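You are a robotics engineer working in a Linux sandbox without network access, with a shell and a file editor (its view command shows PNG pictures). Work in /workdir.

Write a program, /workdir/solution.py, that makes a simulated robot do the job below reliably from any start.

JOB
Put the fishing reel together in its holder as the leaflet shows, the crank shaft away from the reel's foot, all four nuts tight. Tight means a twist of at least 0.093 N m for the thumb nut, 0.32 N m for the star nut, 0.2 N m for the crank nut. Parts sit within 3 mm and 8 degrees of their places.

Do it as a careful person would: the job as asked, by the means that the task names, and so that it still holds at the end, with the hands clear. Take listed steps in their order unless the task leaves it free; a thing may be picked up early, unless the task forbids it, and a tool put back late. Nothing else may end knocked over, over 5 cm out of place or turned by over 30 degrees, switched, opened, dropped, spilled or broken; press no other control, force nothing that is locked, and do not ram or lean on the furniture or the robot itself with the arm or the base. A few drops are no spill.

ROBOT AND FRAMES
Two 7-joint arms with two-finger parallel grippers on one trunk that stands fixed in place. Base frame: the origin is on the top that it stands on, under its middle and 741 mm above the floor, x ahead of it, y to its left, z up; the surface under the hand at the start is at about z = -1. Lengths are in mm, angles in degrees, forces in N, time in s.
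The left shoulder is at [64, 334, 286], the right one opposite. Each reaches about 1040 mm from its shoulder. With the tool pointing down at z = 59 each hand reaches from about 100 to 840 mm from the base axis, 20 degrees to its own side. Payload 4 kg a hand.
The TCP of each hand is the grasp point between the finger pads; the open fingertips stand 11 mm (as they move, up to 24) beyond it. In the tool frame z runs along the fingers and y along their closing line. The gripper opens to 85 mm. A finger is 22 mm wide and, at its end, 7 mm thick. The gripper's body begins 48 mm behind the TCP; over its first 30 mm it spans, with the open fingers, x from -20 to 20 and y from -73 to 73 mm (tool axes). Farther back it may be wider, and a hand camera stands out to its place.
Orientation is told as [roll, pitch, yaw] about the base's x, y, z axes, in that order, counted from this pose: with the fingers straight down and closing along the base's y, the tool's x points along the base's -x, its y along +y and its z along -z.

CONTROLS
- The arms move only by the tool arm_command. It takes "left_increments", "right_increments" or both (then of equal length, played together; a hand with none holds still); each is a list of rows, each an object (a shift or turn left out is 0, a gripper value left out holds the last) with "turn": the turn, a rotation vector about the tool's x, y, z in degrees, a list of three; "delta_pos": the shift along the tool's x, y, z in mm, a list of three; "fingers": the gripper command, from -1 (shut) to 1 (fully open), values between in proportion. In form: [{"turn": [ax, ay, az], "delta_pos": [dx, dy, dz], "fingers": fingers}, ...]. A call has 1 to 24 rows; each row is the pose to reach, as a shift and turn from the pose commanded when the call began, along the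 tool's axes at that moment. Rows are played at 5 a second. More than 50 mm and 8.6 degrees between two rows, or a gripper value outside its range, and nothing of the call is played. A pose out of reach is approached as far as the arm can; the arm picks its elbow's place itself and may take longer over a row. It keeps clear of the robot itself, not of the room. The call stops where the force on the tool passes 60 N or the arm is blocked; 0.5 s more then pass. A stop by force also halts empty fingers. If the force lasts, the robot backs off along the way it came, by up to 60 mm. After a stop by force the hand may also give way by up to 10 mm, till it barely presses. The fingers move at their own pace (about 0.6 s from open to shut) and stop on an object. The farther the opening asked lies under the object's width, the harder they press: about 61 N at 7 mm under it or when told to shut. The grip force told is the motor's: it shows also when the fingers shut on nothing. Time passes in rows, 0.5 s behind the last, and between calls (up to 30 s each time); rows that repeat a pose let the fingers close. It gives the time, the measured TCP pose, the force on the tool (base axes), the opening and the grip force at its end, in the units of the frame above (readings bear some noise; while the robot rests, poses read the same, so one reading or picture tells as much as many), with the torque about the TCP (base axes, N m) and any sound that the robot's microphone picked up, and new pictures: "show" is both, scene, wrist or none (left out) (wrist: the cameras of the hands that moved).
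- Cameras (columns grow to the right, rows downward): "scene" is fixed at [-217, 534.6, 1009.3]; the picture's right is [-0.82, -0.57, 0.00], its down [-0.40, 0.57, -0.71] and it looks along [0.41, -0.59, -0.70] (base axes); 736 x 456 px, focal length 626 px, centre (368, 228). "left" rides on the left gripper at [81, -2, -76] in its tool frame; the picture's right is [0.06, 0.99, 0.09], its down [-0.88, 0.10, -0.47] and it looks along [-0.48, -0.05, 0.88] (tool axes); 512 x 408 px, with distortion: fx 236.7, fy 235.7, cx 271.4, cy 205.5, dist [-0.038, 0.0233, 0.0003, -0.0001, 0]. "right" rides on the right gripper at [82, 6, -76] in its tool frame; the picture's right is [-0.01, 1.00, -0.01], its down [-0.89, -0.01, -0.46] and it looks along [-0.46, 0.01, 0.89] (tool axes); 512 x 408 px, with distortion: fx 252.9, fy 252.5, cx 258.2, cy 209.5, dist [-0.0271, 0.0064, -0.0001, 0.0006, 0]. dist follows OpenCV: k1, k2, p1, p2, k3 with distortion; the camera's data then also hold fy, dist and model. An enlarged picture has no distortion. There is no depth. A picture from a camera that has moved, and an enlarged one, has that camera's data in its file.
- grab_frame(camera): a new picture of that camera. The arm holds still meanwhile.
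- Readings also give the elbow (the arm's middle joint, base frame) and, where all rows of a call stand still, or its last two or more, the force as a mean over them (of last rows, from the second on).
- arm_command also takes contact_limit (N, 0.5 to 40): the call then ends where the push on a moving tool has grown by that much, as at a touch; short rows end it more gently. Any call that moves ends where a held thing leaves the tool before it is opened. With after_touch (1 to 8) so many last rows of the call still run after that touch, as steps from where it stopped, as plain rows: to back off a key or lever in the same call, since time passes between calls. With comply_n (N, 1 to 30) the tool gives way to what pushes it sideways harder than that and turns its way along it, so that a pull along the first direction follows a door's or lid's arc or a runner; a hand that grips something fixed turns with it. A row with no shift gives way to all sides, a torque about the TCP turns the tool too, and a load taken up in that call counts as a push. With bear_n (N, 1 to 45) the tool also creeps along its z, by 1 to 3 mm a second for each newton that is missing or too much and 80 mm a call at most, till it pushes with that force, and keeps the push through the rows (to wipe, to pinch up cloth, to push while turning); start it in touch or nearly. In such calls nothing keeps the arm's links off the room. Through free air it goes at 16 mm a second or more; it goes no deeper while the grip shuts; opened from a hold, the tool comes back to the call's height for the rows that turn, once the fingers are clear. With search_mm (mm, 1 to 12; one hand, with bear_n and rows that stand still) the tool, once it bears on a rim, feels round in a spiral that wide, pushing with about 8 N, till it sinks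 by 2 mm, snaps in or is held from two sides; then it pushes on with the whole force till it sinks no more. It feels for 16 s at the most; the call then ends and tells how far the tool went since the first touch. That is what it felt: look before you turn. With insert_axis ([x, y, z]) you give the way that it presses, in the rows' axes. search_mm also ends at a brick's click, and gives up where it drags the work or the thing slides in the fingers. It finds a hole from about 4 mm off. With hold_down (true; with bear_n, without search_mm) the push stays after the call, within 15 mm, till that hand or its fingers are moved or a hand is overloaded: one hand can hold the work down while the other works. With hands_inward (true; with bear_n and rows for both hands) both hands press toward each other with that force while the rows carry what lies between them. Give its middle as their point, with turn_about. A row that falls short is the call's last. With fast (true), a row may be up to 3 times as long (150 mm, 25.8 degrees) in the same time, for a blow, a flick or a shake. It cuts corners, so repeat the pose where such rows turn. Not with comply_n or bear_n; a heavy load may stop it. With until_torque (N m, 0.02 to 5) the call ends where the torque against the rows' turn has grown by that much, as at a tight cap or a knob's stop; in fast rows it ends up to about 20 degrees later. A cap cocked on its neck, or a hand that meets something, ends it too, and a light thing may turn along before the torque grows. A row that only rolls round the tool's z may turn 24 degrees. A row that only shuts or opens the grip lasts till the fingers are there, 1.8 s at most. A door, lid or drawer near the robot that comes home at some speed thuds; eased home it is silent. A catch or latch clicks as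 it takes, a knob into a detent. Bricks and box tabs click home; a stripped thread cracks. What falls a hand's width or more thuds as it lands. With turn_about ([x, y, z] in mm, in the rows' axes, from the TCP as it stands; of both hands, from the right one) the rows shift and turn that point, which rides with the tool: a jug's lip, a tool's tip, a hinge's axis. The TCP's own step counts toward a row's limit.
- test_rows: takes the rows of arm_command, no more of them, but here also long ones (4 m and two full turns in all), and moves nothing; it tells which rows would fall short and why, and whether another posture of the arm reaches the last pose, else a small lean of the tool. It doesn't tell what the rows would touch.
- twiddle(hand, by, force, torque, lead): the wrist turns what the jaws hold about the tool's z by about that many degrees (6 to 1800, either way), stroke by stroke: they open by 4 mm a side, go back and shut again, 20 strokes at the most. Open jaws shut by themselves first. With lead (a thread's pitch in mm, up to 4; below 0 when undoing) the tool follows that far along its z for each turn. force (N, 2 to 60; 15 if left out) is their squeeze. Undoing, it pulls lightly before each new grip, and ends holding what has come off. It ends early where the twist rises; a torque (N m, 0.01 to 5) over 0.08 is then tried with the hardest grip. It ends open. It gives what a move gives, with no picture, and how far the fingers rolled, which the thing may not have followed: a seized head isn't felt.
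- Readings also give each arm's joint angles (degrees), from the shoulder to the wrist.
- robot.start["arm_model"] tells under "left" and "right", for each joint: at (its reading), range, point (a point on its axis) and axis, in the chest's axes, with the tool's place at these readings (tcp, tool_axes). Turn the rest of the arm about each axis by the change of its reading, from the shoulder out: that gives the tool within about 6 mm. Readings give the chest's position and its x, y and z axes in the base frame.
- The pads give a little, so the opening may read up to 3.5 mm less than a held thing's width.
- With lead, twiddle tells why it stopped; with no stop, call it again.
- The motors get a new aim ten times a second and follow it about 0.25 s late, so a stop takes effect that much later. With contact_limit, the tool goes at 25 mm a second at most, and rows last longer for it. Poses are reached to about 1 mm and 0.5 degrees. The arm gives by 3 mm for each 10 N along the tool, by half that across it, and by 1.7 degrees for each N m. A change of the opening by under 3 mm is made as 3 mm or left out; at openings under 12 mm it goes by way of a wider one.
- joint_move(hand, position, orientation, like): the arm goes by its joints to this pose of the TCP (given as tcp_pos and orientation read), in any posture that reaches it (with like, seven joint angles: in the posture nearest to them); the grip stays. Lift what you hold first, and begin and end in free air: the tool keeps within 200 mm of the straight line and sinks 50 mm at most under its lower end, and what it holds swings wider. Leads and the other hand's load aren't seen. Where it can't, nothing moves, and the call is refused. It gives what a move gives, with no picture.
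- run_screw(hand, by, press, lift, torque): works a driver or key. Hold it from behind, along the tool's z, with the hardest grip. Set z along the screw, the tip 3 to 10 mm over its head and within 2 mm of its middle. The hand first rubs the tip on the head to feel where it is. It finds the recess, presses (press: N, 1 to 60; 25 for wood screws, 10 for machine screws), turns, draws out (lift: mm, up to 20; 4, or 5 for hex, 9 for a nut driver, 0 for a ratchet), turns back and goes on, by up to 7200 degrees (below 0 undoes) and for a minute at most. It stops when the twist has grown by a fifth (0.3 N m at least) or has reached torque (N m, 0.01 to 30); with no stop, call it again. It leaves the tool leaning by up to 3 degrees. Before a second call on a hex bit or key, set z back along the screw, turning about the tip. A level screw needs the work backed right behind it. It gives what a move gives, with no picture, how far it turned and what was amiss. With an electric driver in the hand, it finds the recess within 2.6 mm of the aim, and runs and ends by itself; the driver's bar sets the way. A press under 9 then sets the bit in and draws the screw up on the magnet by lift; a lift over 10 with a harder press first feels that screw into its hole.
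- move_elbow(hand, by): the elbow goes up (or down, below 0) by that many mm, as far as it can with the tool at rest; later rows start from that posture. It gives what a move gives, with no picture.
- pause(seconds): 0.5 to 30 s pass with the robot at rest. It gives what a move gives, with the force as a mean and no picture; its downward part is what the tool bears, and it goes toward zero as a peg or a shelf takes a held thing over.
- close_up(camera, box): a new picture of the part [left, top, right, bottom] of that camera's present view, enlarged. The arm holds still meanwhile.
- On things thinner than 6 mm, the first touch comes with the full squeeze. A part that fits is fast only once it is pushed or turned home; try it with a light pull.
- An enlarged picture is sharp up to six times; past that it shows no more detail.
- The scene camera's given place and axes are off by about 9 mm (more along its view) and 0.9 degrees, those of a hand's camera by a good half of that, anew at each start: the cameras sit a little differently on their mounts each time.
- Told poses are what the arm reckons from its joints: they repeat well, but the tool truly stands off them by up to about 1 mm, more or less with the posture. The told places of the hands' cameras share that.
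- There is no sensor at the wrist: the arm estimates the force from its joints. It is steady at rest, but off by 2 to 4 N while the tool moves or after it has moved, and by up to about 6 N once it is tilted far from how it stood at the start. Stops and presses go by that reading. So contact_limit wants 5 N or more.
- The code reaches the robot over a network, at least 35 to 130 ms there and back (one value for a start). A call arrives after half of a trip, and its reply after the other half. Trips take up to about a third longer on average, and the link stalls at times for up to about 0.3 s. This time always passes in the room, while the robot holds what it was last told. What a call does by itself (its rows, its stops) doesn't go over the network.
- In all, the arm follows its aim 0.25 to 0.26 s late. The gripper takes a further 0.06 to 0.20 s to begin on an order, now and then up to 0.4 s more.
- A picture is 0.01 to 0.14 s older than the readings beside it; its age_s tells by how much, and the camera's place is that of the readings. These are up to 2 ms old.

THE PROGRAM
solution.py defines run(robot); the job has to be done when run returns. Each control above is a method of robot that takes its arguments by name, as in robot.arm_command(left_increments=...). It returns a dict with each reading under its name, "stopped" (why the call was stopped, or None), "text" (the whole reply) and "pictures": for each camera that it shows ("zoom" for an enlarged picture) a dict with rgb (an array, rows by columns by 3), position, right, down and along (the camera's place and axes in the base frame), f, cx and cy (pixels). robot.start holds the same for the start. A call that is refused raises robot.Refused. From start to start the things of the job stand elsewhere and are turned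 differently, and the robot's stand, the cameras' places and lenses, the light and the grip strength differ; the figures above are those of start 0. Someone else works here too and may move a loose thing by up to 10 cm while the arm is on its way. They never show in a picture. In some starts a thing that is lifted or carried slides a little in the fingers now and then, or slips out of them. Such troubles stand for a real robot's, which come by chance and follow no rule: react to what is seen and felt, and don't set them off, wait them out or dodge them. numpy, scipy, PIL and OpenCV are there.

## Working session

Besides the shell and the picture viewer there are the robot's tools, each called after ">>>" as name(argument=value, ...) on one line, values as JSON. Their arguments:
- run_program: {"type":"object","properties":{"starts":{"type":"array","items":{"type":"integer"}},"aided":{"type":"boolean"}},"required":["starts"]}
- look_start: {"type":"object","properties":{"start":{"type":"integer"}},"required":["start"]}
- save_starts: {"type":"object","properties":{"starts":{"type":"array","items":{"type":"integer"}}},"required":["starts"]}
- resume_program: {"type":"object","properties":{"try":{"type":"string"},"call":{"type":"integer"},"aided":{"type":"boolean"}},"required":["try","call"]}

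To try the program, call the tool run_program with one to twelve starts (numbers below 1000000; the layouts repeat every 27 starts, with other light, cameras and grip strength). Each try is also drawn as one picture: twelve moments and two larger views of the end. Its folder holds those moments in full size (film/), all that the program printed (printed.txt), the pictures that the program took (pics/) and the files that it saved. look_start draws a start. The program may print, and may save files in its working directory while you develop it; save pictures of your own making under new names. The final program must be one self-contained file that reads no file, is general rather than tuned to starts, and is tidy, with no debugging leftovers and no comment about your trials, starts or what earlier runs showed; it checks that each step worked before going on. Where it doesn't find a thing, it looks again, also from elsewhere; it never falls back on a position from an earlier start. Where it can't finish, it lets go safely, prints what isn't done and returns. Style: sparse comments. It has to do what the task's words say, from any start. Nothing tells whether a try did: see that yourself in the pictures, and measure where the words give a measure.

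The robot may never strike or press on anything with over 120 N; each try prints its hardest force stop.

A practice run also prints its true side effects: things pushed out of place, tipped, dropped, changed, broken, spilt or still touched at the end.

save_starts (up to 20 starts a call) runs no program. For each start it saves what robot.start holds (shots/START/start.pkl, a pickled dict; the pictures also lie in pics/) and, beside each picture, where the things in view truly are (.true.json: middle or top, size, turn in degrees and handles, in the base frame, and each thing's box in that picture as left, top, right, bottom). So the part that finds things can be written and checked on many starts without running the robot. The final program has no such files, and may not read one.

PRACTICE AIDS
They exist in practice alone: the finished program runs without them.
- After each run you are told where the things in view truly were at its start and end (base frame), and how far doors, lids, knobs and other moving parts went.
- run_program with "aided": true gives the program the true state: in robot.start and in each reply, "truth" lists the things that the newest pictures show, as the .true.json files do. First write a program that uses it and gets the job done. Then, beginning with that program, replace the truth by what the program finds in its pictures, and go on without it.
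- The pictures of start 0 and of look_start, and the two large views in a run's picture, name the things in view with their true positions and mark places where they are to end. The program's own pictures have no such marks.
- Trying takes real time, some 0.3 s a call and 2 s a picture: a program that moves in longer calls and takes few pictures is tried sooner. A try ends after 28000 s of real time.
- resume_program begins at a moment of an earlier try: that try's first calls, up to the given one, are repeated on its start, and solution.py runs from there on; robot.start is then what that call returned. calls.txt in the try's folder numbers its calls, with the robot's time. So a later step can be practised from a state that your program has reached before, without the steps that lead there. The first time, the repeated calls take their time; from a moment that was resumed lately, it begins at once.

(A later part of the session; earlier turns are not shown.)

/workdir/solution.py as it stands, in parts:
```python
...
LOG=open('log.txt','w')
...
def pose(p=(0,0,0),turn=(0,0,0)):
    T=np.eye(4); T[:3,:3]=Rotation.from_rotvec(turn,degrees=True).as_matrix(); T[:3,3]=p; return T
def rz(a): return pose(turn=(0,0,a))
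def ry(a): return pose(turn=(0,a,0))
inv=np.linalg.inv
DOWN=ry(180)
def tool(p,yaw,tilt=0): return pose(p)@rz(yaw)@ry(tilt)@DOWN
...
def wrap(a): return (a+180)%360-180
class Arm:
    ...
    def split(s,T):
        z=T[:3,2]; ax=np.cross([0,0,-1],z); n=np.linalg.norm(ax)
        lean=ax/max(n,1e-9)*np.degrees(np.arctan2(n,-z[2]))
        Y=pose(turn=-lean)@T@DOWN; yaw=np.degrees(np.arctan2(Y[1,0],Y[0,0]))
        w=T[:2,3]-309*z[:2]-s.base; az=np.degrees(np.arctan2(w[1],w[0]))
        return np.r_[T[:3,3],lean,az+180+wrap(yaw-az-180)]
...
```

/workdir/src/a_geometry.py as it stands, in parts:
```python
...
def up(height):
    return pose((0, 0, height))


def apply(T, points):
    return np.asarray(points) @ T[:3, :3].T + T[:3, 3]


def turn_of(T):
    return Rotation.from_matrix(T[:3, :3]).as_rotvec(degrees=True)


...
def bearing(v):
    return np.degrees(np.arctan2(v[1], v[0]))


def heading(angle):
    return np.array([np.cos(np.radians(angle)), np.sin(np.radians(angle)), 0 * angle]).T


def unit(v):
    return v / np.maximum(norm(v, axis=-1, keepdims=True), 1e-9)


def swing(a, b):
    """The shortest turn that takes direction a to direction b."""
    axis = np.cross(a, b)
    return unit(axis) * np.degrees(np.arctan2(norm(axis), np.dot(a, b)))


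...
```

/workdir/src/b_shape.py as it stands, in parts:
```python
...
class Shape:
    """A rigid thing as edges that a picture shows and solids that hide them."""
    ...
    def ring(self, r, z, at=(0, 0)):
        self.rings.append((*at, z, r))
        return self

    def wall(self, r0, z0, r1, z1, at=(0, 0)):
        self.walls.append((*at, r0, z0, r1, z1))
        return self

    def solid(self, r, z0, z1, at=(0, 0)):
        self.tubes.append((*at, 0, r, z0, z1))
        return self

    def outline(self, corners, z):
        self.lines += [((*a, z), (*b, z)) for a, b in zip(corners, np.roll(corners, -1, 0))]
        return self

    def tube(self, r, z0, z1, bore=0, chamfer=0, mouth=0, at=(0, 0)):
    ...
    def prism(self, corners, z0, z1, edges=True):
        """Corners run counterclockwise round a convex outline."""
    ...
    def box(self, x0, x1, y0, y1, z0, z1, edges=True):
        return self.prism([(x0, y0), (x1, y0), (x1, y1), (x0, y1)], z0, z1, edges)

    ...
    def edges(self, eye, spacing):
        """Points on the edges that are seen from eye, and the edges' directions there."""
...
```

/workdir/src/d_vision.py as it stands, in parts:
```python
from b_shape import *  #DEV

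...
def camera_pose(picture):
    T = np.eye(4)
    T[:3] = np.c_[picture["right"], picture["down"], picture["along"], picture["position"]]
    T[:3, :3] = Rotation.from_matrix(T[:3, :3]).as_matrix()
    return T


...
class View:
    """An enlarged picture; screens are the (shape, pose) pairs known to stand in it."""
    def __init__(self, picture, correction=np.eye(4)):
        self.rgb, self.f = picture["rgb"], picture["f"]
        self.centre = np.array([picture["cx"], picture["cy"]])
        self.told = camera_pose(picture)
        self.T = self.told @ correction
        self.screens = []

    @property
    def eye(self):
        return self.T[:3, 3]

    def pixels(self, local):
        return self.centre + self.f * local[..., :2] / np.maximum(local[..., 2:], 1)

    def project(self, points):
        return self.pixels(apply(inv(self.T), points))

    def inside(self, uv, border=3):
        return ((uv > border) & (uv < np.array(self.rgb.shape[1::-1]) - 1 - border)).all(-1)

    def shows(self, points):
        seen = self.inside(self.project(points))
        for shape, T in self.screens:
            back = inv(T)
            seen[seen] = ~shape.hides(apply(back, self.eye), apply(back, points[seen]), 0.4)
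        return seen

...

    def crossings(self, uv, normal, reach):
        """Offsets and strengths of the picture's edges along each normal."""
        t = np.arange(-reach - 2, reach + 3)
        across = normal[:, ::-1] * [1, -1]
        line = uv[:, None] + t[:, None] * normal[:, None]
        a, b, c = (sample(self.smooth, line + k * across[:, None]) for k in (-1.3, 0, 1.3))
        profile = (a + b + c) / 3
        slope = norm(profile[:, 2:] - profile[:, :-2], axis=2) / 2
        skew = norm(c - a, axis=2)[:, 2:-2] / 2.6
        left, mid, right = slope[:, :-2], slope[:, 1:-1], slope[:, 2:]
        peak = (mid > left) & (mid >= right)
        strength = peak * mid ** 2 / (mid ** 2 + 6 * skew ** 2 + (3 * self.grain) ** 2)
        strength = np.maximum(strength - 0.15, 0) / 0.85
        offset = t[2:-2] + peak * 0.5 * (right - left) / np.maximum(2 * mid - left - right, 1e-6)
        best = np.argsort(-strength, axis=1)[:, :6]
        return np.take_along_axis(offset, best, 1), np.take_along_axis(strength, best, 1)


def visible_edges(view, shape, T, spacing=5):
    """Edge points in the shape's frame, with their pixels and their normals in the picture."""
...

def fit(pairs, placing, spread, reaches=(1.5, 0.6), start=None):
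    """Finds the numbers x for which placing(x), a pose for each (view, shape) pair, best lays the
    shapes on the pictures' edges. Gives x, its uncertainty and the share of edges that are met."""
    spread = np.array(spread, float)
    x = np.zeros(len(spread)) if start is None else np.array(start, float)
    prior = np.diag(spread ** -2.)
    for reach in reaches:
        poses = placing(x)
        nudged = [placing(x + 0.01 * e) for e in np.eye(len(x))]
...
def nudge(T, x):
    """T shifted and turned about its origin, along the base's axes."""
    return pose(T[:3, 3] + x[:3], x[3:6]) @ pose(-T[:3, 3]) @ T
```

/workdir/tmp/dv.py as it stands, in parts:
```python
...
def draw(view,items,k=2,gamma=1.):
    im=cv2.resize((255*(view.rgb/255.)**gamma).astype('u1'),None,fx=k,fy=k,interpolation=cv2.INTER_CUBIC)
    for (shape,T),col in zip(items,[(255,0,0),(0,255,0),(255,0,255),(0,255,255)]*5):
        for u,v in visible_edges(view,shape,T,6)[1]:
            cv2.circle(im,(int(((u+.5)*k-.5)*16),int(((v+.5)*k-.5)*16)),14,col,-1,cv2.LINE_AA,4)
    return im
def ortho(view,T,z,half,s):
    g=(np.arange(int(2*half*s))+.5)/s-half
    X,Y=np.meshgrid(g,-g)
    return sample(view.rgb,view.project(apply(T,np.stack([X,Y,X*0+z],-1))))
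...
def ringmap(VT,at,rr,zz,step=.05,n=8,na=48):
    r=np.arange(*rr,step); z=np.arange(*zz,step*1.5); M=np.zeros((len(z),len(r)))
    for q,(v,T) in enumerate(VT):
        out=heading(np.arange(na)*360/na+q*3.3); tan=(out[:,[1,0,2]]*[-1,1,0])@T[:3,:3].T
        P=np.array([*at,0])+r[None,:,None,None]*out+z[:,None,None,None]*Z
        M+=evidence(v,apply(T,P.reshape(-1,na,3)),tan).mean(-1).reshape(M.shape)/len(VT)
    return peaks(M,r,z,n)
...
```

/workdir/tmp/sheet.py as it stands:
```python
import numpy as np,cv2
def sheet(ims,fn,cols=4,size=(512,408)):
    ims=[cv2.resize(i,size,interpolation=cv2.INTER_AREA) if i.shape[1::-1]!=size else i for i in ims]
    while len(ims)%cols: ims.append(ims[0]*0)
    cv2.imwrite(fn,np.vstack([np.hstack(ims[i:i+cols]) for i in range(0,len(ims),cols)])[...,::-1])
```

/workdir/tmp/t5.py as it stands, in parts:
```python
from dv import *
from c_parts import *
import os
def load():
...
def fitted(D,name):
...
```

View /workdir/tmp/a.png

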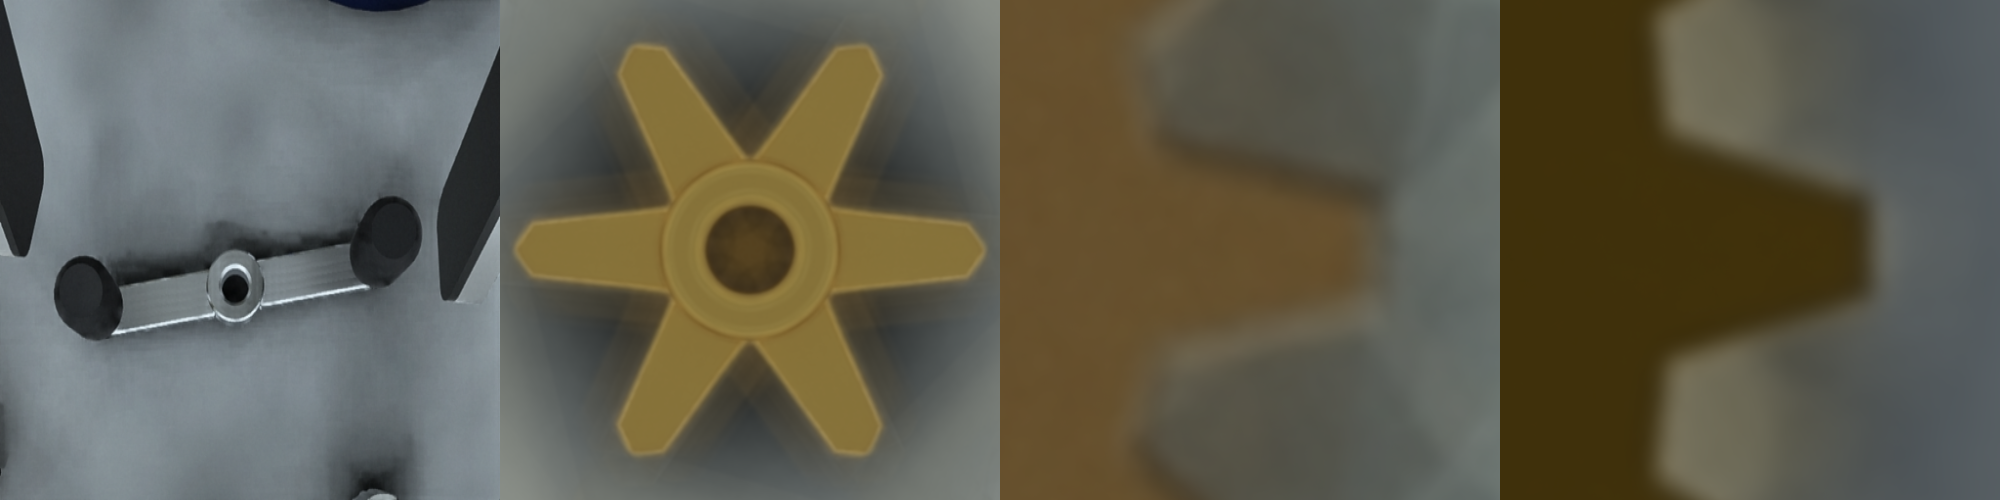

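```bash
cd /workdir
cat > src/c_parts.py <<'E'
from b_shape import *  #DEV


# ---------------------------------------------------------------- the reel
# The frame's axes: x along its two rods, y toward its foot, z up from the holder's top.

ROD_A, ROD_B, PIN, SHAFT = (-39, 0), (39, 0), (0, -39), (0, -24)
BOARD = 16


def frame_shape():
    s = Shape().tube(47, 0, 20, bore=31, chamfer=1.2).ring(31, 10).solid(32, 0, 10)
    s.tube(8, 9, 18, bore=3.2, chamfer=1, mouth=1).tube(2.35, 19, 34, chamfer=0.8, at=PIN)
    for at in (ROD_A, ROD_B):
        s.wall(2.32, 20, 2.32, 82, at).wall(2.5, 83, 2.5, 95, at).ring(2.5, 95.3, at).solid(2.3, 20, 96, at)
    return s.box(-5.8, 5.8, 44, 55, 5, 46).box(-32, 32, 53.1, 57, 33, 46.3)


def spool_shape():
    s = Shape().tube(2.97, 0, 70, chamfer=1).tube(6, 50.2, 51.8).wall(25, 13, 25, 47).solid(25, 12, 48)
    return s.tube(28, 9.8, 12.4, chamfer=0.7).tube(28, 47.4, 50.1, chamfer=0.7)


def plate_shape():
    s = Shape().tube(47, 0, 5).ring(3, 5, ROD_A).ring(3, 5, ROD_B).ring(3.7, 5)
    s.ring(3.55, 5, SHAFT).wall(3.55, 5, 3.55, 29, SHAFT).wall(4, 34, 4, 62, SHAFT)
    return s.ring(4, 62.6, SHAFT).ring(3, 63.7, SHAFT).solid(3.55, 4, 63, SHAFT).solid(4, 33, 62.6, SHAFT)


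def gear_shape(teeth, root, tip, flank, height, bore):
    tooth = [(root, -flank, 0), (tip, -0.52, 0), (tip, 0.52, 0), (root, flank, 0)]
    corners = np.vstack([apply(rz(360 * k / teeth), tooth) for k in range(teeth)])[:, :2]
    s = Shape().outline(corners, height).outline(corners, 0).ring(bore, height).ring(bore, 0)
    return s.solid(tip - 0.5, 0, height, bore=bore)


def cover_shape():
    s = Shape().ring(46.8, 17.8).ring(47, 0).wall(47, 0, 47, 17).solid(46.8, 0, 17.8).tube(10, 17, 27, chamfer=1)
    return s.ring(3.1, 18, ROD_A).ring(3.1, 18, ROD_B).ring(8.3, 18, SHAFT)


def star_shape():
    s = Shape().tube(9, 0, 12, bore=4.3, chamfer=0.5, mouth=0.85)
    arm = [(7, -4.55, 0), (22, -2.9, 0), (23.7, -0.5, 0), (23.7, 0.5, 0), (22, 2.9, 0), (7, 4.55, 0)]
    face = [(7, -4, 0), (21.7, -2.3, 0), (23.1, 0, 0), (21.7, 2.3, 0), (7, 4, 0)]
    for k in range(6):
        s.prism(apply(rz(60 * k), arm)[:, :2], 3.8, 10.1).outline(apply(rz(60 * k), face)[:, :2], 10.7)
    return s


def crank_shape():
    s = Shape().tube(9, 0, 8, bore=4.3, chamfer=0.65, mouth=0.85).box(-48, 48, -6, 6, 0, 4)
    for at in ((-43, 0), (43, 0)):
        s.ring(5.9, 31, at).ring(8.4, 28.2, at).wall(8.4, 15, 8.4, 28, at).wall(5.7, 5, 8.2, 14, at)
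        s.solid(8.35, 14, 28.2, at).solid(5.6, 4, 30.9, at)
    return s


def cap_shape():
    return Shape().ring(9.7, 13).ring(9.8, 0.6).wall(9.85, 1, 9.85, 12.5).solid(9.7, 0, 13).solid(6, 13, 17)


class Kind:
    """A sort of part. It is gripped across width, about the upright line through axle, with the
    fingertips at height floor. It looks the same after a turn by period (0: after any turn)."""

    def __init__(self, name, shape, colour, radius, height, width=0, floor=0, period=0, axle=(0, 0)):
        self.name, self.shape, self.colour, self.radius, self.height = name, shape, colour, radius, height
        self.width, self.floor, self.period, self.axle = width, floor, period, axle
        self.middle = np.array([0, 0, height / 2])
        self.extent = np.hypot(radius, height / 2)


FRAME = Kind("reel frame", frame_shape(), "blue", 52, 96, period=360)
PILLAR = Kind("pillar", Shape().tube(6, 0, 40, bore=2.95, chamfer=0.52, mouth=0.82), "metal", 6, 40, 12, 20)
SPOOL = Kind("spool", spool_shape(), "green", 28, 70, 6, 54)
PLATE = Kind("bridge plate", plate_shape(), "metal", 47, 64, 8, 36, 360, SHAFT)
SMALL_GEAR = Kind("small gear", gear_shape(12, 5.75, 8.03, 1, 12, 3.3), "brass", 8, 12, 13, 2.5, 30)
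LARGE_GEAR = Kind("large gear", gear_shape(29, 15.9, 18, 1.15, 9, 4.3), "brass", 18, 9, 33, 2, 360 / 29)
COLLAR = Kind("drag collar", Shape().tube(13, 0, 3, chamfer=0.55).tube(7.5, 2, 19, bore=4.5, chamfer=1),
              "black", 13, 19, 15, 6)
COVER = Kind("gear cover", cover_shape(), "blue", 47, 27, 20, 19.5, 360)
THUMB_NUT = Kind("thumb nut", Shape().tube(8.8, 0, 14, bore=2.75, mouth=0.75), "metal", 9, 14, 18, 3)
STAR_NUT = Kind("star nut", star_shape(), "brass", 24, 12, 42, 2.5, 60)
CRANK = Kind("crank", crank_shape(), "metal", 52, 31, 18, 1.8, 180)
CRANK_NUT = Kind("crank nut", cap_shape(), "black", 10, 17, 20, 3)
E
python3 - <<'E'
s=open('/workdir/src/b_shape.py').read()
s=s.replace("def solid(self, r, z0, z1, at=(0, 0)):\n        self.tubes.append((*at, 0, r, z0, z1))","def solid(self, r, z0, z1, at=(0, 0), bore=0):\n        self.tubes.append((*at, bore, r, z0, z1))")
open('/workdir/src/b_shape.py','w').write(s)
s=open('/workdir/src/d_vision.py').read()
s=s.replace("from b_shape import *","from c_parts import *")
s=s.replace("        self.screens = []\n","        self.screens, self.grains = [], {}\n")
s=s.replace("    def crossings(",'''    def directions(self, shrink):
        """The edges' directions as doubled angles, in the picture made smaller by that factor."""
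        if shrink not in self.grains:
            small = cv2.resize(self.rgb.astype(np.float32), None, fx=1 / shrink, fy=1 / shrink,
                               interpolation=cv2.INTER_AREA)
            gx, gy = cv2.Sobel(small, -1, 1, 0) / 8, cv2.Sobel(small, -1, 0, 1) / 8
            xx, yy, xy = (gx * gx).sum(2), (gy * gy).sum(2), (gx * gy).sum(2)
            level = xx + yy + 0.3 * cv2.GaussianBlur(xx + yy, (0, 0), 1.5)
            level += max(8 * float(np.percentile(level, 30)), 12)
            field = np.dstack([(xx - yy) / level, 2 * xy / level])
            field[[0, -1]] = field[:, [0, -1]] = 0
            self.grains[shrink] = field
        return self.grains[shrink]

    def crossings(''')
s=s.replace("def fit(",'''def agreement(view, shape, T, shifts, step, most=150):
    """How well the picture's edges run like the shape's, for T moved by each of shifts (step apart)."""
    scale = view.scale(T[:3, 3])
    shrink = 2 ** (max(0, round(2 * np.log2(step / 1.6 / scale))) / 2)
    points, tangents = shape.edges(apply(inv(T), view.eye), 1.5 * step)
    seen = view.unscreened(apply(T, points))
    if seen.sum() < max(8, 0.2 * len(seen)):
        return np.zeros(len(shifts))
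    chosen = np.nonzero(seen)[0][np.unique(np.linspace(0, seen.sum() - 1, most).astype(int))]
    local = inv(view.T) @ T
    points, tangents = apply(local, points[chosen]), tangents[chosen] @ local[:3, :3].T
    a, b = unit(view.pixels(points + 0.1 * tangents) - view.pixels(points)).T
    wanted = np.c_[b * b - a * a, -2 * a * b].astype(np.float32).ravel() / len(a)
    lens = np.array([[view.f, 0, view.centre[0] + 0.5 - shrink / 2],
                     [0, view.f, view.centre[1] + 0.5 - shrink / 2], [0, 0, shrink]])
    own = (lens @ points.T).astype(np.float32)
    moved = (lens @ (shifts @ view.T[:3, :3]).T).astype(np.float32)
    out = []
    for i in range(0, len(shifts), 2000):
        u, v, w = moved[:, i:i + 2000, None] + own[:, None]
        found = cv2.remap(view.directions(shrink), u / w, v / w, cv2.INTER_LINEAR)
        out.append(found.reshape(len(w), -1) @ wanted)
    return np.concatenate(out)


def lattice(reach, step, a=(1, 0, 0), b=(0, 1, 0)):
    ticks = step * np.arange(-round(reach / step), round(reach / step) + 1)
    return (ticks[:, None, None] * np.array(a) + ticks[:, None] * np.array(b)).reshape(-1, 3)


def fit(''')
s=s.replace('''    def shows(self, points):
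        seen = self.inside(self.project(points))
''','''    def shows(self, points):
        return self.inside(self.project(points)) & self.unscreened(points)

    def unscreened(self, points):
        seen = np.ones(len(points), bool)
''')
open('/workdir/src/d_vision.py','w').write(s)
E
cat > src/e_arm.py <<'E'
from d_vision import *  #DEV


# ---------------------------------------------------------------- the arms

UPPER_ARM, FOREARM, HAND = 421, 314, 309


class Trouble(Exception):
    """A step did not work."""


def tip(width):
    """How far the fingertips stand beyond the TCP at this opening."""
    return np.sqrt(57.15 ** 2 - (width / 2 - 5.5) ** 2) - 32.9


def finger_shape(width):
    s, end, near = Shape(), tip(width), width / 2
    for side in (1, -1):
        for half, y0, y1, z0, z1 in ((11, 0, 6.6, -37.4, -2), (8, 6, 16, -45, -9), (20, 1, 21, -62, -39),
                                     (20, 1, 36, -100, -50), (20, -near, 36, -140, -50 - end)):
            s.box(-half, half, *sorted((side * (near + y0), side * (near + y1))), end + z0, end + z1, edges=False)
        inner, seam, outer = (side * (near + y) for y in (0, 1.5, 6.6))
        s.lines += [((x, y, end - 36), (x, y, end - 6)) for x, y in ((11, seam), (11, outer), (-11, inner))]
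        s.lines += 3 * [((11, seam, end - z), (11, outer, end - z)) for z in (37.4, 3.8)]
    return s


class Arm:
    def __init__(self, robot, name):
        self.robot, self.name = robot, name
        self.side = 1 if name == "left" else -1
        start = robot.start
        chest = np.array(start["chest position"])
        self.shoulder = chest + [*start["arm_model"][name]["point"][0][:2], 0]
        self.read(start)
        self.aim = self.T
        self.lens = start["pictures"][name]
        self.mount = inv(self.T) @ camera_pose(self.lens)
        self.correction = np.eye(4)

    def read(self, reply):
        turn = Rotation.from_euler("xyz", reply[self.name + "_orientation"], degrees=True)
        self.T = pose(reply[self.name + "_tcp_pos"], turn.as_rotvec(degrees=True)) @ DOWN
        self.force = np.array(reply[self.name + "_wrist_force"])
        self.torque = np.array(reply[self.name + "_torque"])
        self.joints = np.array(reply[self.name + "_joint angles"])
        self.width = reply[self.name + "_width"]
        self.reply = reply
        note_reply(self, reply)  #LOG
        return reply

    def posture(self, T):
        """The joint angles for T with the elbow straight above the arm; None if out of reach."""
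        wrist = T[:3, 3] - HAND * T[:3, 2] - self.shoulder
        span, azimuth = norm(wrist), bearing(wrist)
        if not 255 < span < UPPER_ARM + FOREARM - 4:
            return None
        bend = np.degrees(np.arccos((span ** 2 - UPPER_ARM ** 2 - FOREARM ** 2) / (2 * UPPER_ARM * FOREARM)))
        lean = np.degrees(np.arccos(wrist[2] / span) - np.arcsin(FOREARM * np.sin(np.radians(bend)) / span))
        rest = inv(rz(azimuth) @ ry(lean + bend)) @ T @ rz(180)
        a, b, c = bearing(rest[:, 2]), np.degrees(np.arccos(rest[2, 2])), bearing(rest[2] * [-1, 1, 1, 1])
        return np.array([-self.side * azimuth, lean, 0, bend, self.side * a, b, self.side * c])

    def reaches(self, T):
        q = self.posture(T)
        return q is not None and (abs(q) < [150, 110, 1, 143, 80, 114, 162]).all() and q[5] > 12

    def play(self, poses, width=None, **options):
        """Goes through the poses; False if the arm was stopped or fell short."""
        for i in range(0, len(poses), 24):
            rows = []
            for T in poses[i:i + 24]:
                step = inv(self.aim) @ T
                rows.append({"delta_pos": step[:3, 3].tolist(), "turn": turn_of(step).tolist()})
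                if width is not None:
                    rows[-1]["fingers"] = float(np.clip(width / 42.5 - 1, -1, 1))
            reply = self.read(self.robot.arm_command(**{self.name + "_increments": rows}, **options))
            if reply["stopped"] or "out of reach" in reply["text"]:
                self.aim = self.T
                return False
            self.aim = T
        return True

    def coordinates(self, T):
        """Place, lean and yaw; the yaw is counted so that the wrist never passes its end."""
        lean = swing(-Z, T[:3, 2])
        yaw = bearing((pose(turn=-lean) @ T @ DOWN)[:, 0])
        middle = bearing(T[:3, 3] - HAND * T[:3, 2] - self.shoulder) + 180
        return np.r_[T[:3, 3], lean, middle + wrap(yaw - middle)]

    def between(self, start, goal, step=45):
        a, b = self.coordinates(start), self.coordinates(goal)
        lean, roll = norm((b - a)[3:6]), abs(b[6] - a[6])
        count = int(max(norm((b - a)[:3]) / step, (np.hypot(lean, roll) + 0.4 * min(lean, roll)) / 8.3)) + 1
        return [pose(v[:3], v[3:6]) @ rz(v[6]) @ DOWN for v in np.linspace(a, b, count + 1)[1:]]

    def go(self, *goals, width=None, step=45, rest=0, **options):
        poses = [self.aim]
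        for goal in goals:
            poses += self.between(poses[-1], goal, step)
        return self.play(poses[1:] + rest * poses[-1:], width, **options)

    def grip(self, width):
        self.play([self.aim], width)

    def camera(self):
        return self.T @ self.mount @ self.correction

    def enlarge(self, u, v, half):
        rows, columns = self.lens["rgb"].shape[:2]
        half = int(np.clip(half, rows / 12, rows / 2))
        wide = int(half * columns / rows)
        u, v = int(np.clip(u, wide, columns - wide)), int(np.clip(v, half, rows - half))
        reply = self.robot.close_up(camera=self.name, box=[u - wide, v - half, u + wide, v + half])
        view = View(reply["pictures"]["zoom"], self.correction)
        view.tool = view.told @ inv(self.mount)
        view.screens.append((finger_shape(self.width), view.tool))
        return view

    def look(self, point, radius):
        x, y, z = apply(inv(self.camera()), point)
        gain = self.lens["f"] / max(z, 20)
        return self.enlarge(self.lens["cx"] + gain * x, self.lens["cy"] + gain * y, gain * radius)
E
cat > dev/devlog.py <<'E'
import pickle, time, os
np.set_printoptions(precision=2, suppress=True, linewidth=200)
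_LOG = open('log.txt', 'w'); _STATE = {'t': 0, 'n': 0}
def log(*a): print('[%d %.0f]' % (_STATE['n'], _STATE['t']), *[round(float(v), 2) if isinstance(v, float) else v for v in a], file=_LOG, flush=True)
def six(T): return np.r_[T[:3, 3], turn_of(T)]
def note_reply(arm, reply):
    _STATE['t'] = reply['t']
    extra = [l for l in reply['text'].split('\n') if not l.startswith(('t:', 'left_', 'right_', 'chest', 'left joints', 'right joints'))]
    if extra or reply['stopped']: log('    >', reply['stopped'], '|', ' | '.join(extra)[:400])
class Counted:
    def __init__(s, r): s.r = r; s.start = r.start; s.Refused = r.Refused
    def __getattr__(s, k):
        def f(**a):
            r = getattr(s.r, k)(**a); _STATE['n'] += 1
            if 'truth' in r: _STATE['truth'] = r['truth']
            return r
        return f
def snap(tag, view, items):
    k = 1.5
    im = cv2.resize((255 * (view.rgb / 255.) ** .8).astype('u1'), None, fx=k, fy=k, interpolation=cv2.INTER_CUBIC)
    for (shape, T), col in zip(items, [(255, 0, 0), (0, 255, 0), (255, 0, 255), (0, 255, 255)] * 9):
        for u, v in visible_edges(view, shape, T, 7)[1]:
            cv2.circle(im, (int(((u + .5) * k - .5) * 16), int(((v + .5) * k - .5) * 16)), 16, col, -1, cv2.LINE_AA, 4)
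    os.makedirs('snaps', exist_ok=True)
    cv2.imwrite('snaps/%04d_%s.jpg' % (_STATE['n'], tag.replace(' ', '_')), im[::-1, ::-1, ::-1])
E
cat > build.py <<'E'
"""build.py [final] [extra files]: joins src/*.py into solution.py"""
import glob,sys,re
final='final' in sys.argv
extra=[a for a in sys.argv[1:] if a.endswith('.py')]
out=[]
for f in sorted(glob.glob('/workdir/src/?_*.py')):
    for l in open(f).read().rstrip('\n').split('\n'):
        if l.endswith('#DEV') or (final and l.endswith('#LOG')): continue
        out.append(l)
s='\n'.join(out)+'\n'
if not final:
    s="import os\nos.environ['OPENBLAS_NUM_THREADS']='1'\n"+s+open('/workdir/dev/devlog.py').read()
for f in extra: s+=open(f).read()
open('/workdir/solution.py','w').write(s); compile(s,'solution.py','exec'); print(len(s.split('\n')),'lines')
E
cat > dev/exp1.py <<'E'
STEPS=[(PILLAR,ROD_A,20,96),(PILLAR,ROD_B,20,96),(PILLAR,PIN,20,34),(SPOOL,(0,0),7,18),(PLATE,(0,0),60,96),(SMALL_GEAR,(0,0),65,78),(LARGE_GEAR,SHAFT,65,124),(COLLAR,SHAFT,74,124),(COVER,(0,0),65,110),(THUMB_NUT,ROD_A,83,96)]
NAMES={'pillar':'spacer pillar','spool':'line spool','crank':'double crank'}
def locate(views,kind,T,reach):
    step=.8 if kind.radius<20 else 1.5
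    sh=lattice(reach,step); best=(-1,None)
    for a in (np.arange(0,kind.period,kind.period/6) if 0<kind.period<40 else [0]):
        s=agreement(views[-1],kind.shape,T@rz(a),sh,step)
        if s.max()>best[0]: best=(s.max(),pose(sh[s.argmax()])@T@rz(a))
    T=best[1]
    x,sd,q=fit([(v,kind.shape) for v in views],lambda x:[nudge(T,x)]*len(views),[2,2,.7,.2,.2,5],(1.5,.7,.5))
    log('  locate',kind.name,float(best[0]),x,sd[:3],q); T=nudge(T,x); snap('loc'+kind.name,views[-1],[(kind.shape,T)])
    return T
def inhand(arm,kind,H,spread):
    v=arm.look(apply(arm.T@H,kind.middle),kind.extent+6); g=pose([*kind.axle,(kind.floor+kind.height)/2])
    x,sd,q=fit([(v,kind.shape)],lambda x:[v.tool@nudge(H@g,x)@inv(g)],spread,(1.5,.7,.5))
    H=nudge(H@g,x)@inv(g); log('  inhand',x,sd,q,'w',arm.width,'grip at',(H@g)[:3,3]); snap('hand'+kind.name,v,[(kind.shape,v.tool@H)])
    return H
def calibrate(arm,F):
    az=bearing(F[:3,3]-arm.shoulder); V=[]; c=F[:3,3]
    arm.go(up(380-arm.T[2,3])@arm.T,tool(c+300*Z,az+50),width=85)
    for rel,d in ((50,(0,0,135)),(140,(0,0,135)),(230,(0,0,135)),(320,(0,0,135)),(320,(0,0,220)),(270,55*heading(az)+135*Z),(270,-55*heading(az)+135*Z)):
        arm.go(tool(c+d,az+rel),rest=2); V.append(arm.look(c+40*Z,70))
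    arm.grip(18); arm.grip(18); fv=arm.look(apply(arm.T,[8,0,3]),22); fv.screens=[]; fs=finger_shape(arm.width)
    def placing(x): return [v.told@inv(pose(x[6:9],x[9:12]))@inv(v.told)@(nudge(F,x) if v is not fv else fv.tool) for v in V+[fv]]
    pairs=[(v,FRAME.shape) for v in V]
    x,sd,q=fit(pairs,placing,[3,3,.5,.15,.15,2,6,6,8,.6,.6,.6],(14,10,8,5,3,2,1)); log('cal',x,sd,q)
    x,sd,q=fit(pairs+3*[(fv,fs)],placing,[3,3,5,.15,.15,2,6,6,8,.6,.6,.6],(2,1,1),x); log('cal',x,sd,q)
    arm.correction=pose(x[6:9],x[9:12]); fv.T=fv.told@arm.correction; snap('fingers',fv,[(fs,fv.tool)])
    return nudge(F,x)
def settle(arm,goal,n=4,tol=.25):
    for i in range(n):
        e=goal[:3,3]-arm.T[:3,3]; log('   settle',e,arm.force)
        if norm(e[:2])<tol and abs(e[2])<.6: break
        arm.aim=arm.T; arm.play([goal]*2)
def pick(arm,kind,T,F,yaw):
    def G(T): return tool(apply(T,[*kind.axle,kind.floor+tip(kind.width)]),yaw)
    hi=F[2,3]+190
    arm.go(up(hi-arm.aim[2,3])@arm.aim,up(hi-G(T)[2,3])@G(T),up(80)@G(T),width=max(40,kind.width+14),rest=2)
    V=[arm.look(apply(T,kind.middle),kind.extent+12)]; T=locate(V,kind,T,10)
    arm.aim=arm.T
    arm.go(up(kind.height-kind.floor+6)@G(T),width=kind.width+14,rest=2)
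    V.append(arm.look(apply(T,kind.middle),kind.extent+4)); T=locate(V,kind,T,2)
    arm.aim=arm.T
    arm.go(G(T),step=5,rest=1,contact_limit=10); settle(arm,G(T))
    H=inv(arm.T)@T
    H=inhand(arm,kind,H,[.3,.3,.3,.2,.2,1])
    arm.grip(0); arm.grip(0)
    H=inhand(arm,kind,H,[.5,.7,.2,1,1,3])
    return H
def insert(arm,kind,H,F,at,seat,entry,yaw,mounted):
    def goal(z):
        P=F@pose([*at,z])
        if kind.period in(180,360): return P@inv(H)
        G=P@inv(H); return P@rz(yaw-bearing(-G[:,0]))@inv(H)
    hi=goal(145)
    arm.go(up(20)@arm.aim,step=10); arm.go(up(hi[2,3]-arm.aim[2,3])@arm.aim,hi,goal(entry+12),rest=2)
    for z in (entry+6,entry+2):
        H=inhand(arm,kind,H,[.5,.3,.5,.5,1,1])
        v=arm.look(apply(F,[0,0,45]),70); v.screens+=[(kind.shape,v.tool@H)]+[(k.shape,F@P) for k,P in mounted]
        x,sd,q=fit([(v,FRAME.shape)],lambda x:[nudge(F,x)],[.7,.7,.3,.05,.05,.5],(2,1,.7)); F=nudge(F,x); log('  frame',x,sd,q); snap('frame',v,[(FRAME.shape,F)])
        arm.aim=arm.T; arm.go(goal(z),step=4,rest=2)
    settle(arm,goal(z))
    for z,step in ((entry-6,1),(seat+4,5),(seat-3,1)):
        ok=arm.go(goal(z),step=step,contact_limit=8)
        log('  down',z,ok,six(inv(F@pose([*at,0]))@arm.T@H),arm.force,arm.torque,arm.joints)
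        if not ok: break
    H=inhand(arm,kind,H,[.5,.3,.5,.5,1,1])
    return F,H
def truthpose(t): return pose(t['centre'])@rz(t['yaw'])@up(-t['size'][2]/2)
def run(robot):
    robot=Counted(robot); TR=list(robot.start['truth'])
    L,R=Arm(robot,'left'),Arm(robot,'right')
    F=truthpose([t for t in TR if t['name']=='reel frame'][0])@pose([0,-5,0])
    L.go(up(380-L.T[2,3])@L.T,tool([300,560,380],225))
    arm=R; F=calibrate(arm,F); mounted=[]
    for kind,at,seat,entry in STEPS:
        t=min([t for t in TR if t['name']==NAMES.get(kind.name,kind.name)],key=lambda t:abs(norm(t['centre']-arm.shoulder)-500)); TR.remove(t)
        T=truthpose(t); log('==',kind.name,t['centre'])
        yaw=bearing(F[:,1])+180; pyaw=bearing(T[:3,3]-arm.shoulder)+150
        if kind.period==360:
            yaw=min([yaw+d for d in range(-30,31,10)],key=lambda y:abs(wrap(y+t['yaw']-bearing(F[:,0])-pyaw-30))); pyaw=yaw+t['yaw']-bearing(F[:,0])
        H=pick(arm,kind,T,F,pyaw)
        F,H=insert(arm,kind,H,F,at,seat,entry,yaw,mounted)
        pickle.dump((F,H,arm.correction,arm.mount,mounted),open('state_%d.pkl'%_STATE['n'],'wb'))
        if kind is THUMB_NUT:
            for i in range(2):
                arm.read(robot.twiddle(hand=arm.name,by=1080,lead=.8,torque=.13)); log('twiddled',six(inv(F@pose([*at,0]))@arm.T@H),arm.width,arm.joints)
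            arm.aim=arm.T
        P=arm.T@H
        arm.aim=arm.T; arm.go(up(1)@arm.aim); log('  relief',arm.force); arm.grip(kind.width+10); log('  opened',arm.force,six(inv(F@pose([*at,0]))@arm.T@H))
        arm.go(up(F[2,3]+165-arm.aim[2,3])@arm.aim,step=25,rest=2); log('  up err',arm.T[:3,3]-arm.aim[:3,3]); arm.aim=arm.T; arm.grip(60)
        v=arm.look(apply(P,kind.middle),kind.extent+6)
        x,sd,q=fit([(v,kind.shape)],lambda x:[nudge(P,x)],[.7,.7,2,.5,.5,3],(3,1,.7)); P=nudge(P,x); log('  placed',six(inv(F)@P),q,[(t['centre'],t['tilt']) for t in _STATE['truth'] if t['name']==NAMES.get(kind.name,kind.name)]); snap('placed',v,[(kind.shape,P)])
        mounted.append((kind,inv(F)@P))
E
python3 build.py dev/exp1.py
cat > tmp/t8.py <<'E'
import t5
from t5 import *
S={'reel frame':FRAME,'spacer pillar':PILLAR,'line spool':SPOOL,'bridge plate':PLATE,'small gear':SMALL_GEAR,'large gear':LARGE_GEAR,'drag collar':COLLAR,'gear cover':COVER,'thumb nut':THUMB_NUT,'star nut':STAR_NUT,'double crank':CRANK,'crank nut':CRANK_NUT}
t5.SHAPES={k:v.shape for k,v in S.items()}
if __name__=='__main__':
  D=load()
  for n in (28,29,30):
    t5.SHAPES['large gear']=gear_shape(n, 15.9, 18, 1.15, 9, 4.3); fitted(D,'large gear')
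  fitted(D,'small gear')
E
python3 tmp/t8.py
```

```text
680 lines
  large gear (44, 'right') 4 [ 0.83  0.13  0.34 -0.05 -0.01 -8.04] 0.26
  large gear (17, 'left') 4 [ 0.95  0.16  0.72 -0.01  0.04  8.54] 0.22
  large gear (44, 'right') 4 [ 0.82  0.06  0.37 -0.07  0.05 -8.66] 0.63
  large gear (17, 'left') 4 [ 0.94  0.18  0.74 -0.04  0.04 16.36] 0.55
  large gear (44, 'right') 4 [ 0.83  0.06  0.32  0.06  0.02 12.24] 0.25
  large gear (17, 'left') 4 [ 0.86  0.2   0.75  0.02  0.03 11.09] 0.22
  small gear (44, 'right') 4 [ 0.67 -0.41 -0.31 -0.03  0.02  9.18] 0.58
  small gear (9, 'right') 4 [ -0.91  -0.24   0.14   0.03  -0.03 -20.65] 0.54
```

>>> run_program(starts=[17], aided=true)

```text
start 17: the program crashed; ended at 35 s after 21 calls; force stops 0; side effects: none; picture: runs/009_start17/film.png
truly, at the start (base frame, mm): spacer pillar middle [441.0, 245.0, 20.0], turned -157.0 degrees; spacer pillar middle [467.0, -83.0, 20.0], turned 126.0 degrees; spacer pillar middle [499.0, -73.0, 20.0], turned 92.0 degrees; line spool middle [157.0, -102.0, 35.0], turned 151.0 degrees; bridge plate middle [132.0, 186.0, 32.0], turned 173.0 degrees; small gear middle [459.0, -402.0, 6.0], turned 128.0 degrees; large gear middle [405.0, -249.0, 4.0], turned 113.0 degrees; drag collar middle [448.0, -325.0, 9.0], turned 11.0 degrees; gear cover middle [268.0, -346.0, 13.0], turned 142.0 degrees; double crank middle [236.0, -224.0, 15.0], turned -136.0 degrees; thumb nut middle [190.0, 64.0, 7.0], turned -11.0 degrees; thumb nut middle [164.0, -202.0, 7.0], turned -53.0 degrees; star nut middle [458.0, 4.0, 6.0], turned -76.0 degrees; crank nut middle [530.0, 186.0, 8.0], turned -155.0 degrees; spool block middle [468.0, 147.0, 13.0], turned -73.0 degrees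; reel frame middle [357.0, -64.0, 64.0], turned -92.0 degrees
truly, at the end (base frame, mm): spacer pillar middle [441.0, 245.0, 20.0], turned -157.0 degrees; spacer pillar middle [467.0, -83.0, 20.0], turned 126.0 degrees; spacer pillar middle [499.0, -73.0, 20.0], turned 92.0 degrees; line spool middle [157.0, -102.0, 35.0], turned 151.0 degrees; bridge plate middle [132.0, 186.0, 32.0], turned 173.0 degrees; large gear middle [405.0, -249.0, 4.0], turned 113.0 degrees; drag collar middle [448.0, -325.0, 9.0], turned 11.0 degrees; gear cover middle [268.0, -346.0, 13.0], turned 142.0 degrees; double crank middle [236.0, -224.0, 15.0], turned -136.0 degrees; thumb nut middle [190.0, 64.0, 7.0], turned -11.0 degrees; thumb nut middle [164.0, -202.0, 7.0], turned -53.0 degrees; star nut middle [458.0, 4.0, 6.0], turned -76.0 degrees; crank nut middle [530.0, 186.0, 8.0], turned -155.0 degrees; reel frame middle [357.0, -64.0, 64.0], turned -92.0 degrees; spool block middle [468.0, 147.0, 13.0], turned -73.0 degrees; leaflet middle [689.0, -101.0, 132.0], turned -96.0 degrees
Traceback (most recent call last):
  File "solution.py", line 660, in run
    arm=R; F=calibrate(arm,F); mounted=[]
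             ~~~~~~~~~^^^^^^^
  File "solution.py", line 612, in calibrate
    x,sd,q=fit(pairs+3*[(fv,fs)],placing,[3,3,5,.15,.15,2,6,6,8,.6,.6,.6],(2,1,1),x); log('cal',x,sd,q)
           ~~~^^^^^^^^^^^^^^^^^^^^^^^^^^^^^^^^^^^^^^^^^^^^^^^^^^^^^^^^^^^^^^^^^^^^^^
  File "solution.py", line 411, in fit
    points, uv, normal = visible_edges(view, shape, poses[i])
                                                    ~~~~~^^^
IndexError: list index out of range
```

```bash
cd /workdir && ls && cat build.py && wc -l src/*.py dev/*.py
```

```text
build.py
dev
pics
runs
shots
solution.py
src
start0
tmp
"""build.py [final] [extra files]: joins src/*.py into solution.py"""
import glob,sys,re
final='final' in sys.argv
extra=[a for a in sys.argv[1:] if a.endswith('.py')]
out=[]
for f in sorted(glob.glob('/workdir/src/?_*.py')):
    for l in open(f).read().rstrip('\n').split('\n'):
        if l.endswith('#DEV') or (final and l.endswith('#LOG')): continue
        out.append(l)
s='\n'.join(out)+'\n'
if not final:
    s="import os\nos.environ['OPENBLAS_NUM_THREADS']='1'\n"+s+open('/workdir/dev/devlog.py').read()
for f in extra: s+=open(f).read()
open('/workdir/solution.py','w').write(s); compile(s,'solution.py','exec'); print(len(s.split('\n')),'lines')
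   75 src/a_geometry.py
  101 src/b_shape.py
   86 src/c_parts.py
  175 src/d_vision.py
  125 src/e_arm.py
   29 dev/base0.py
   53 dev/base1.py
   25 dev/devlog.py
   94 dev/exp1.py
  763 total
```

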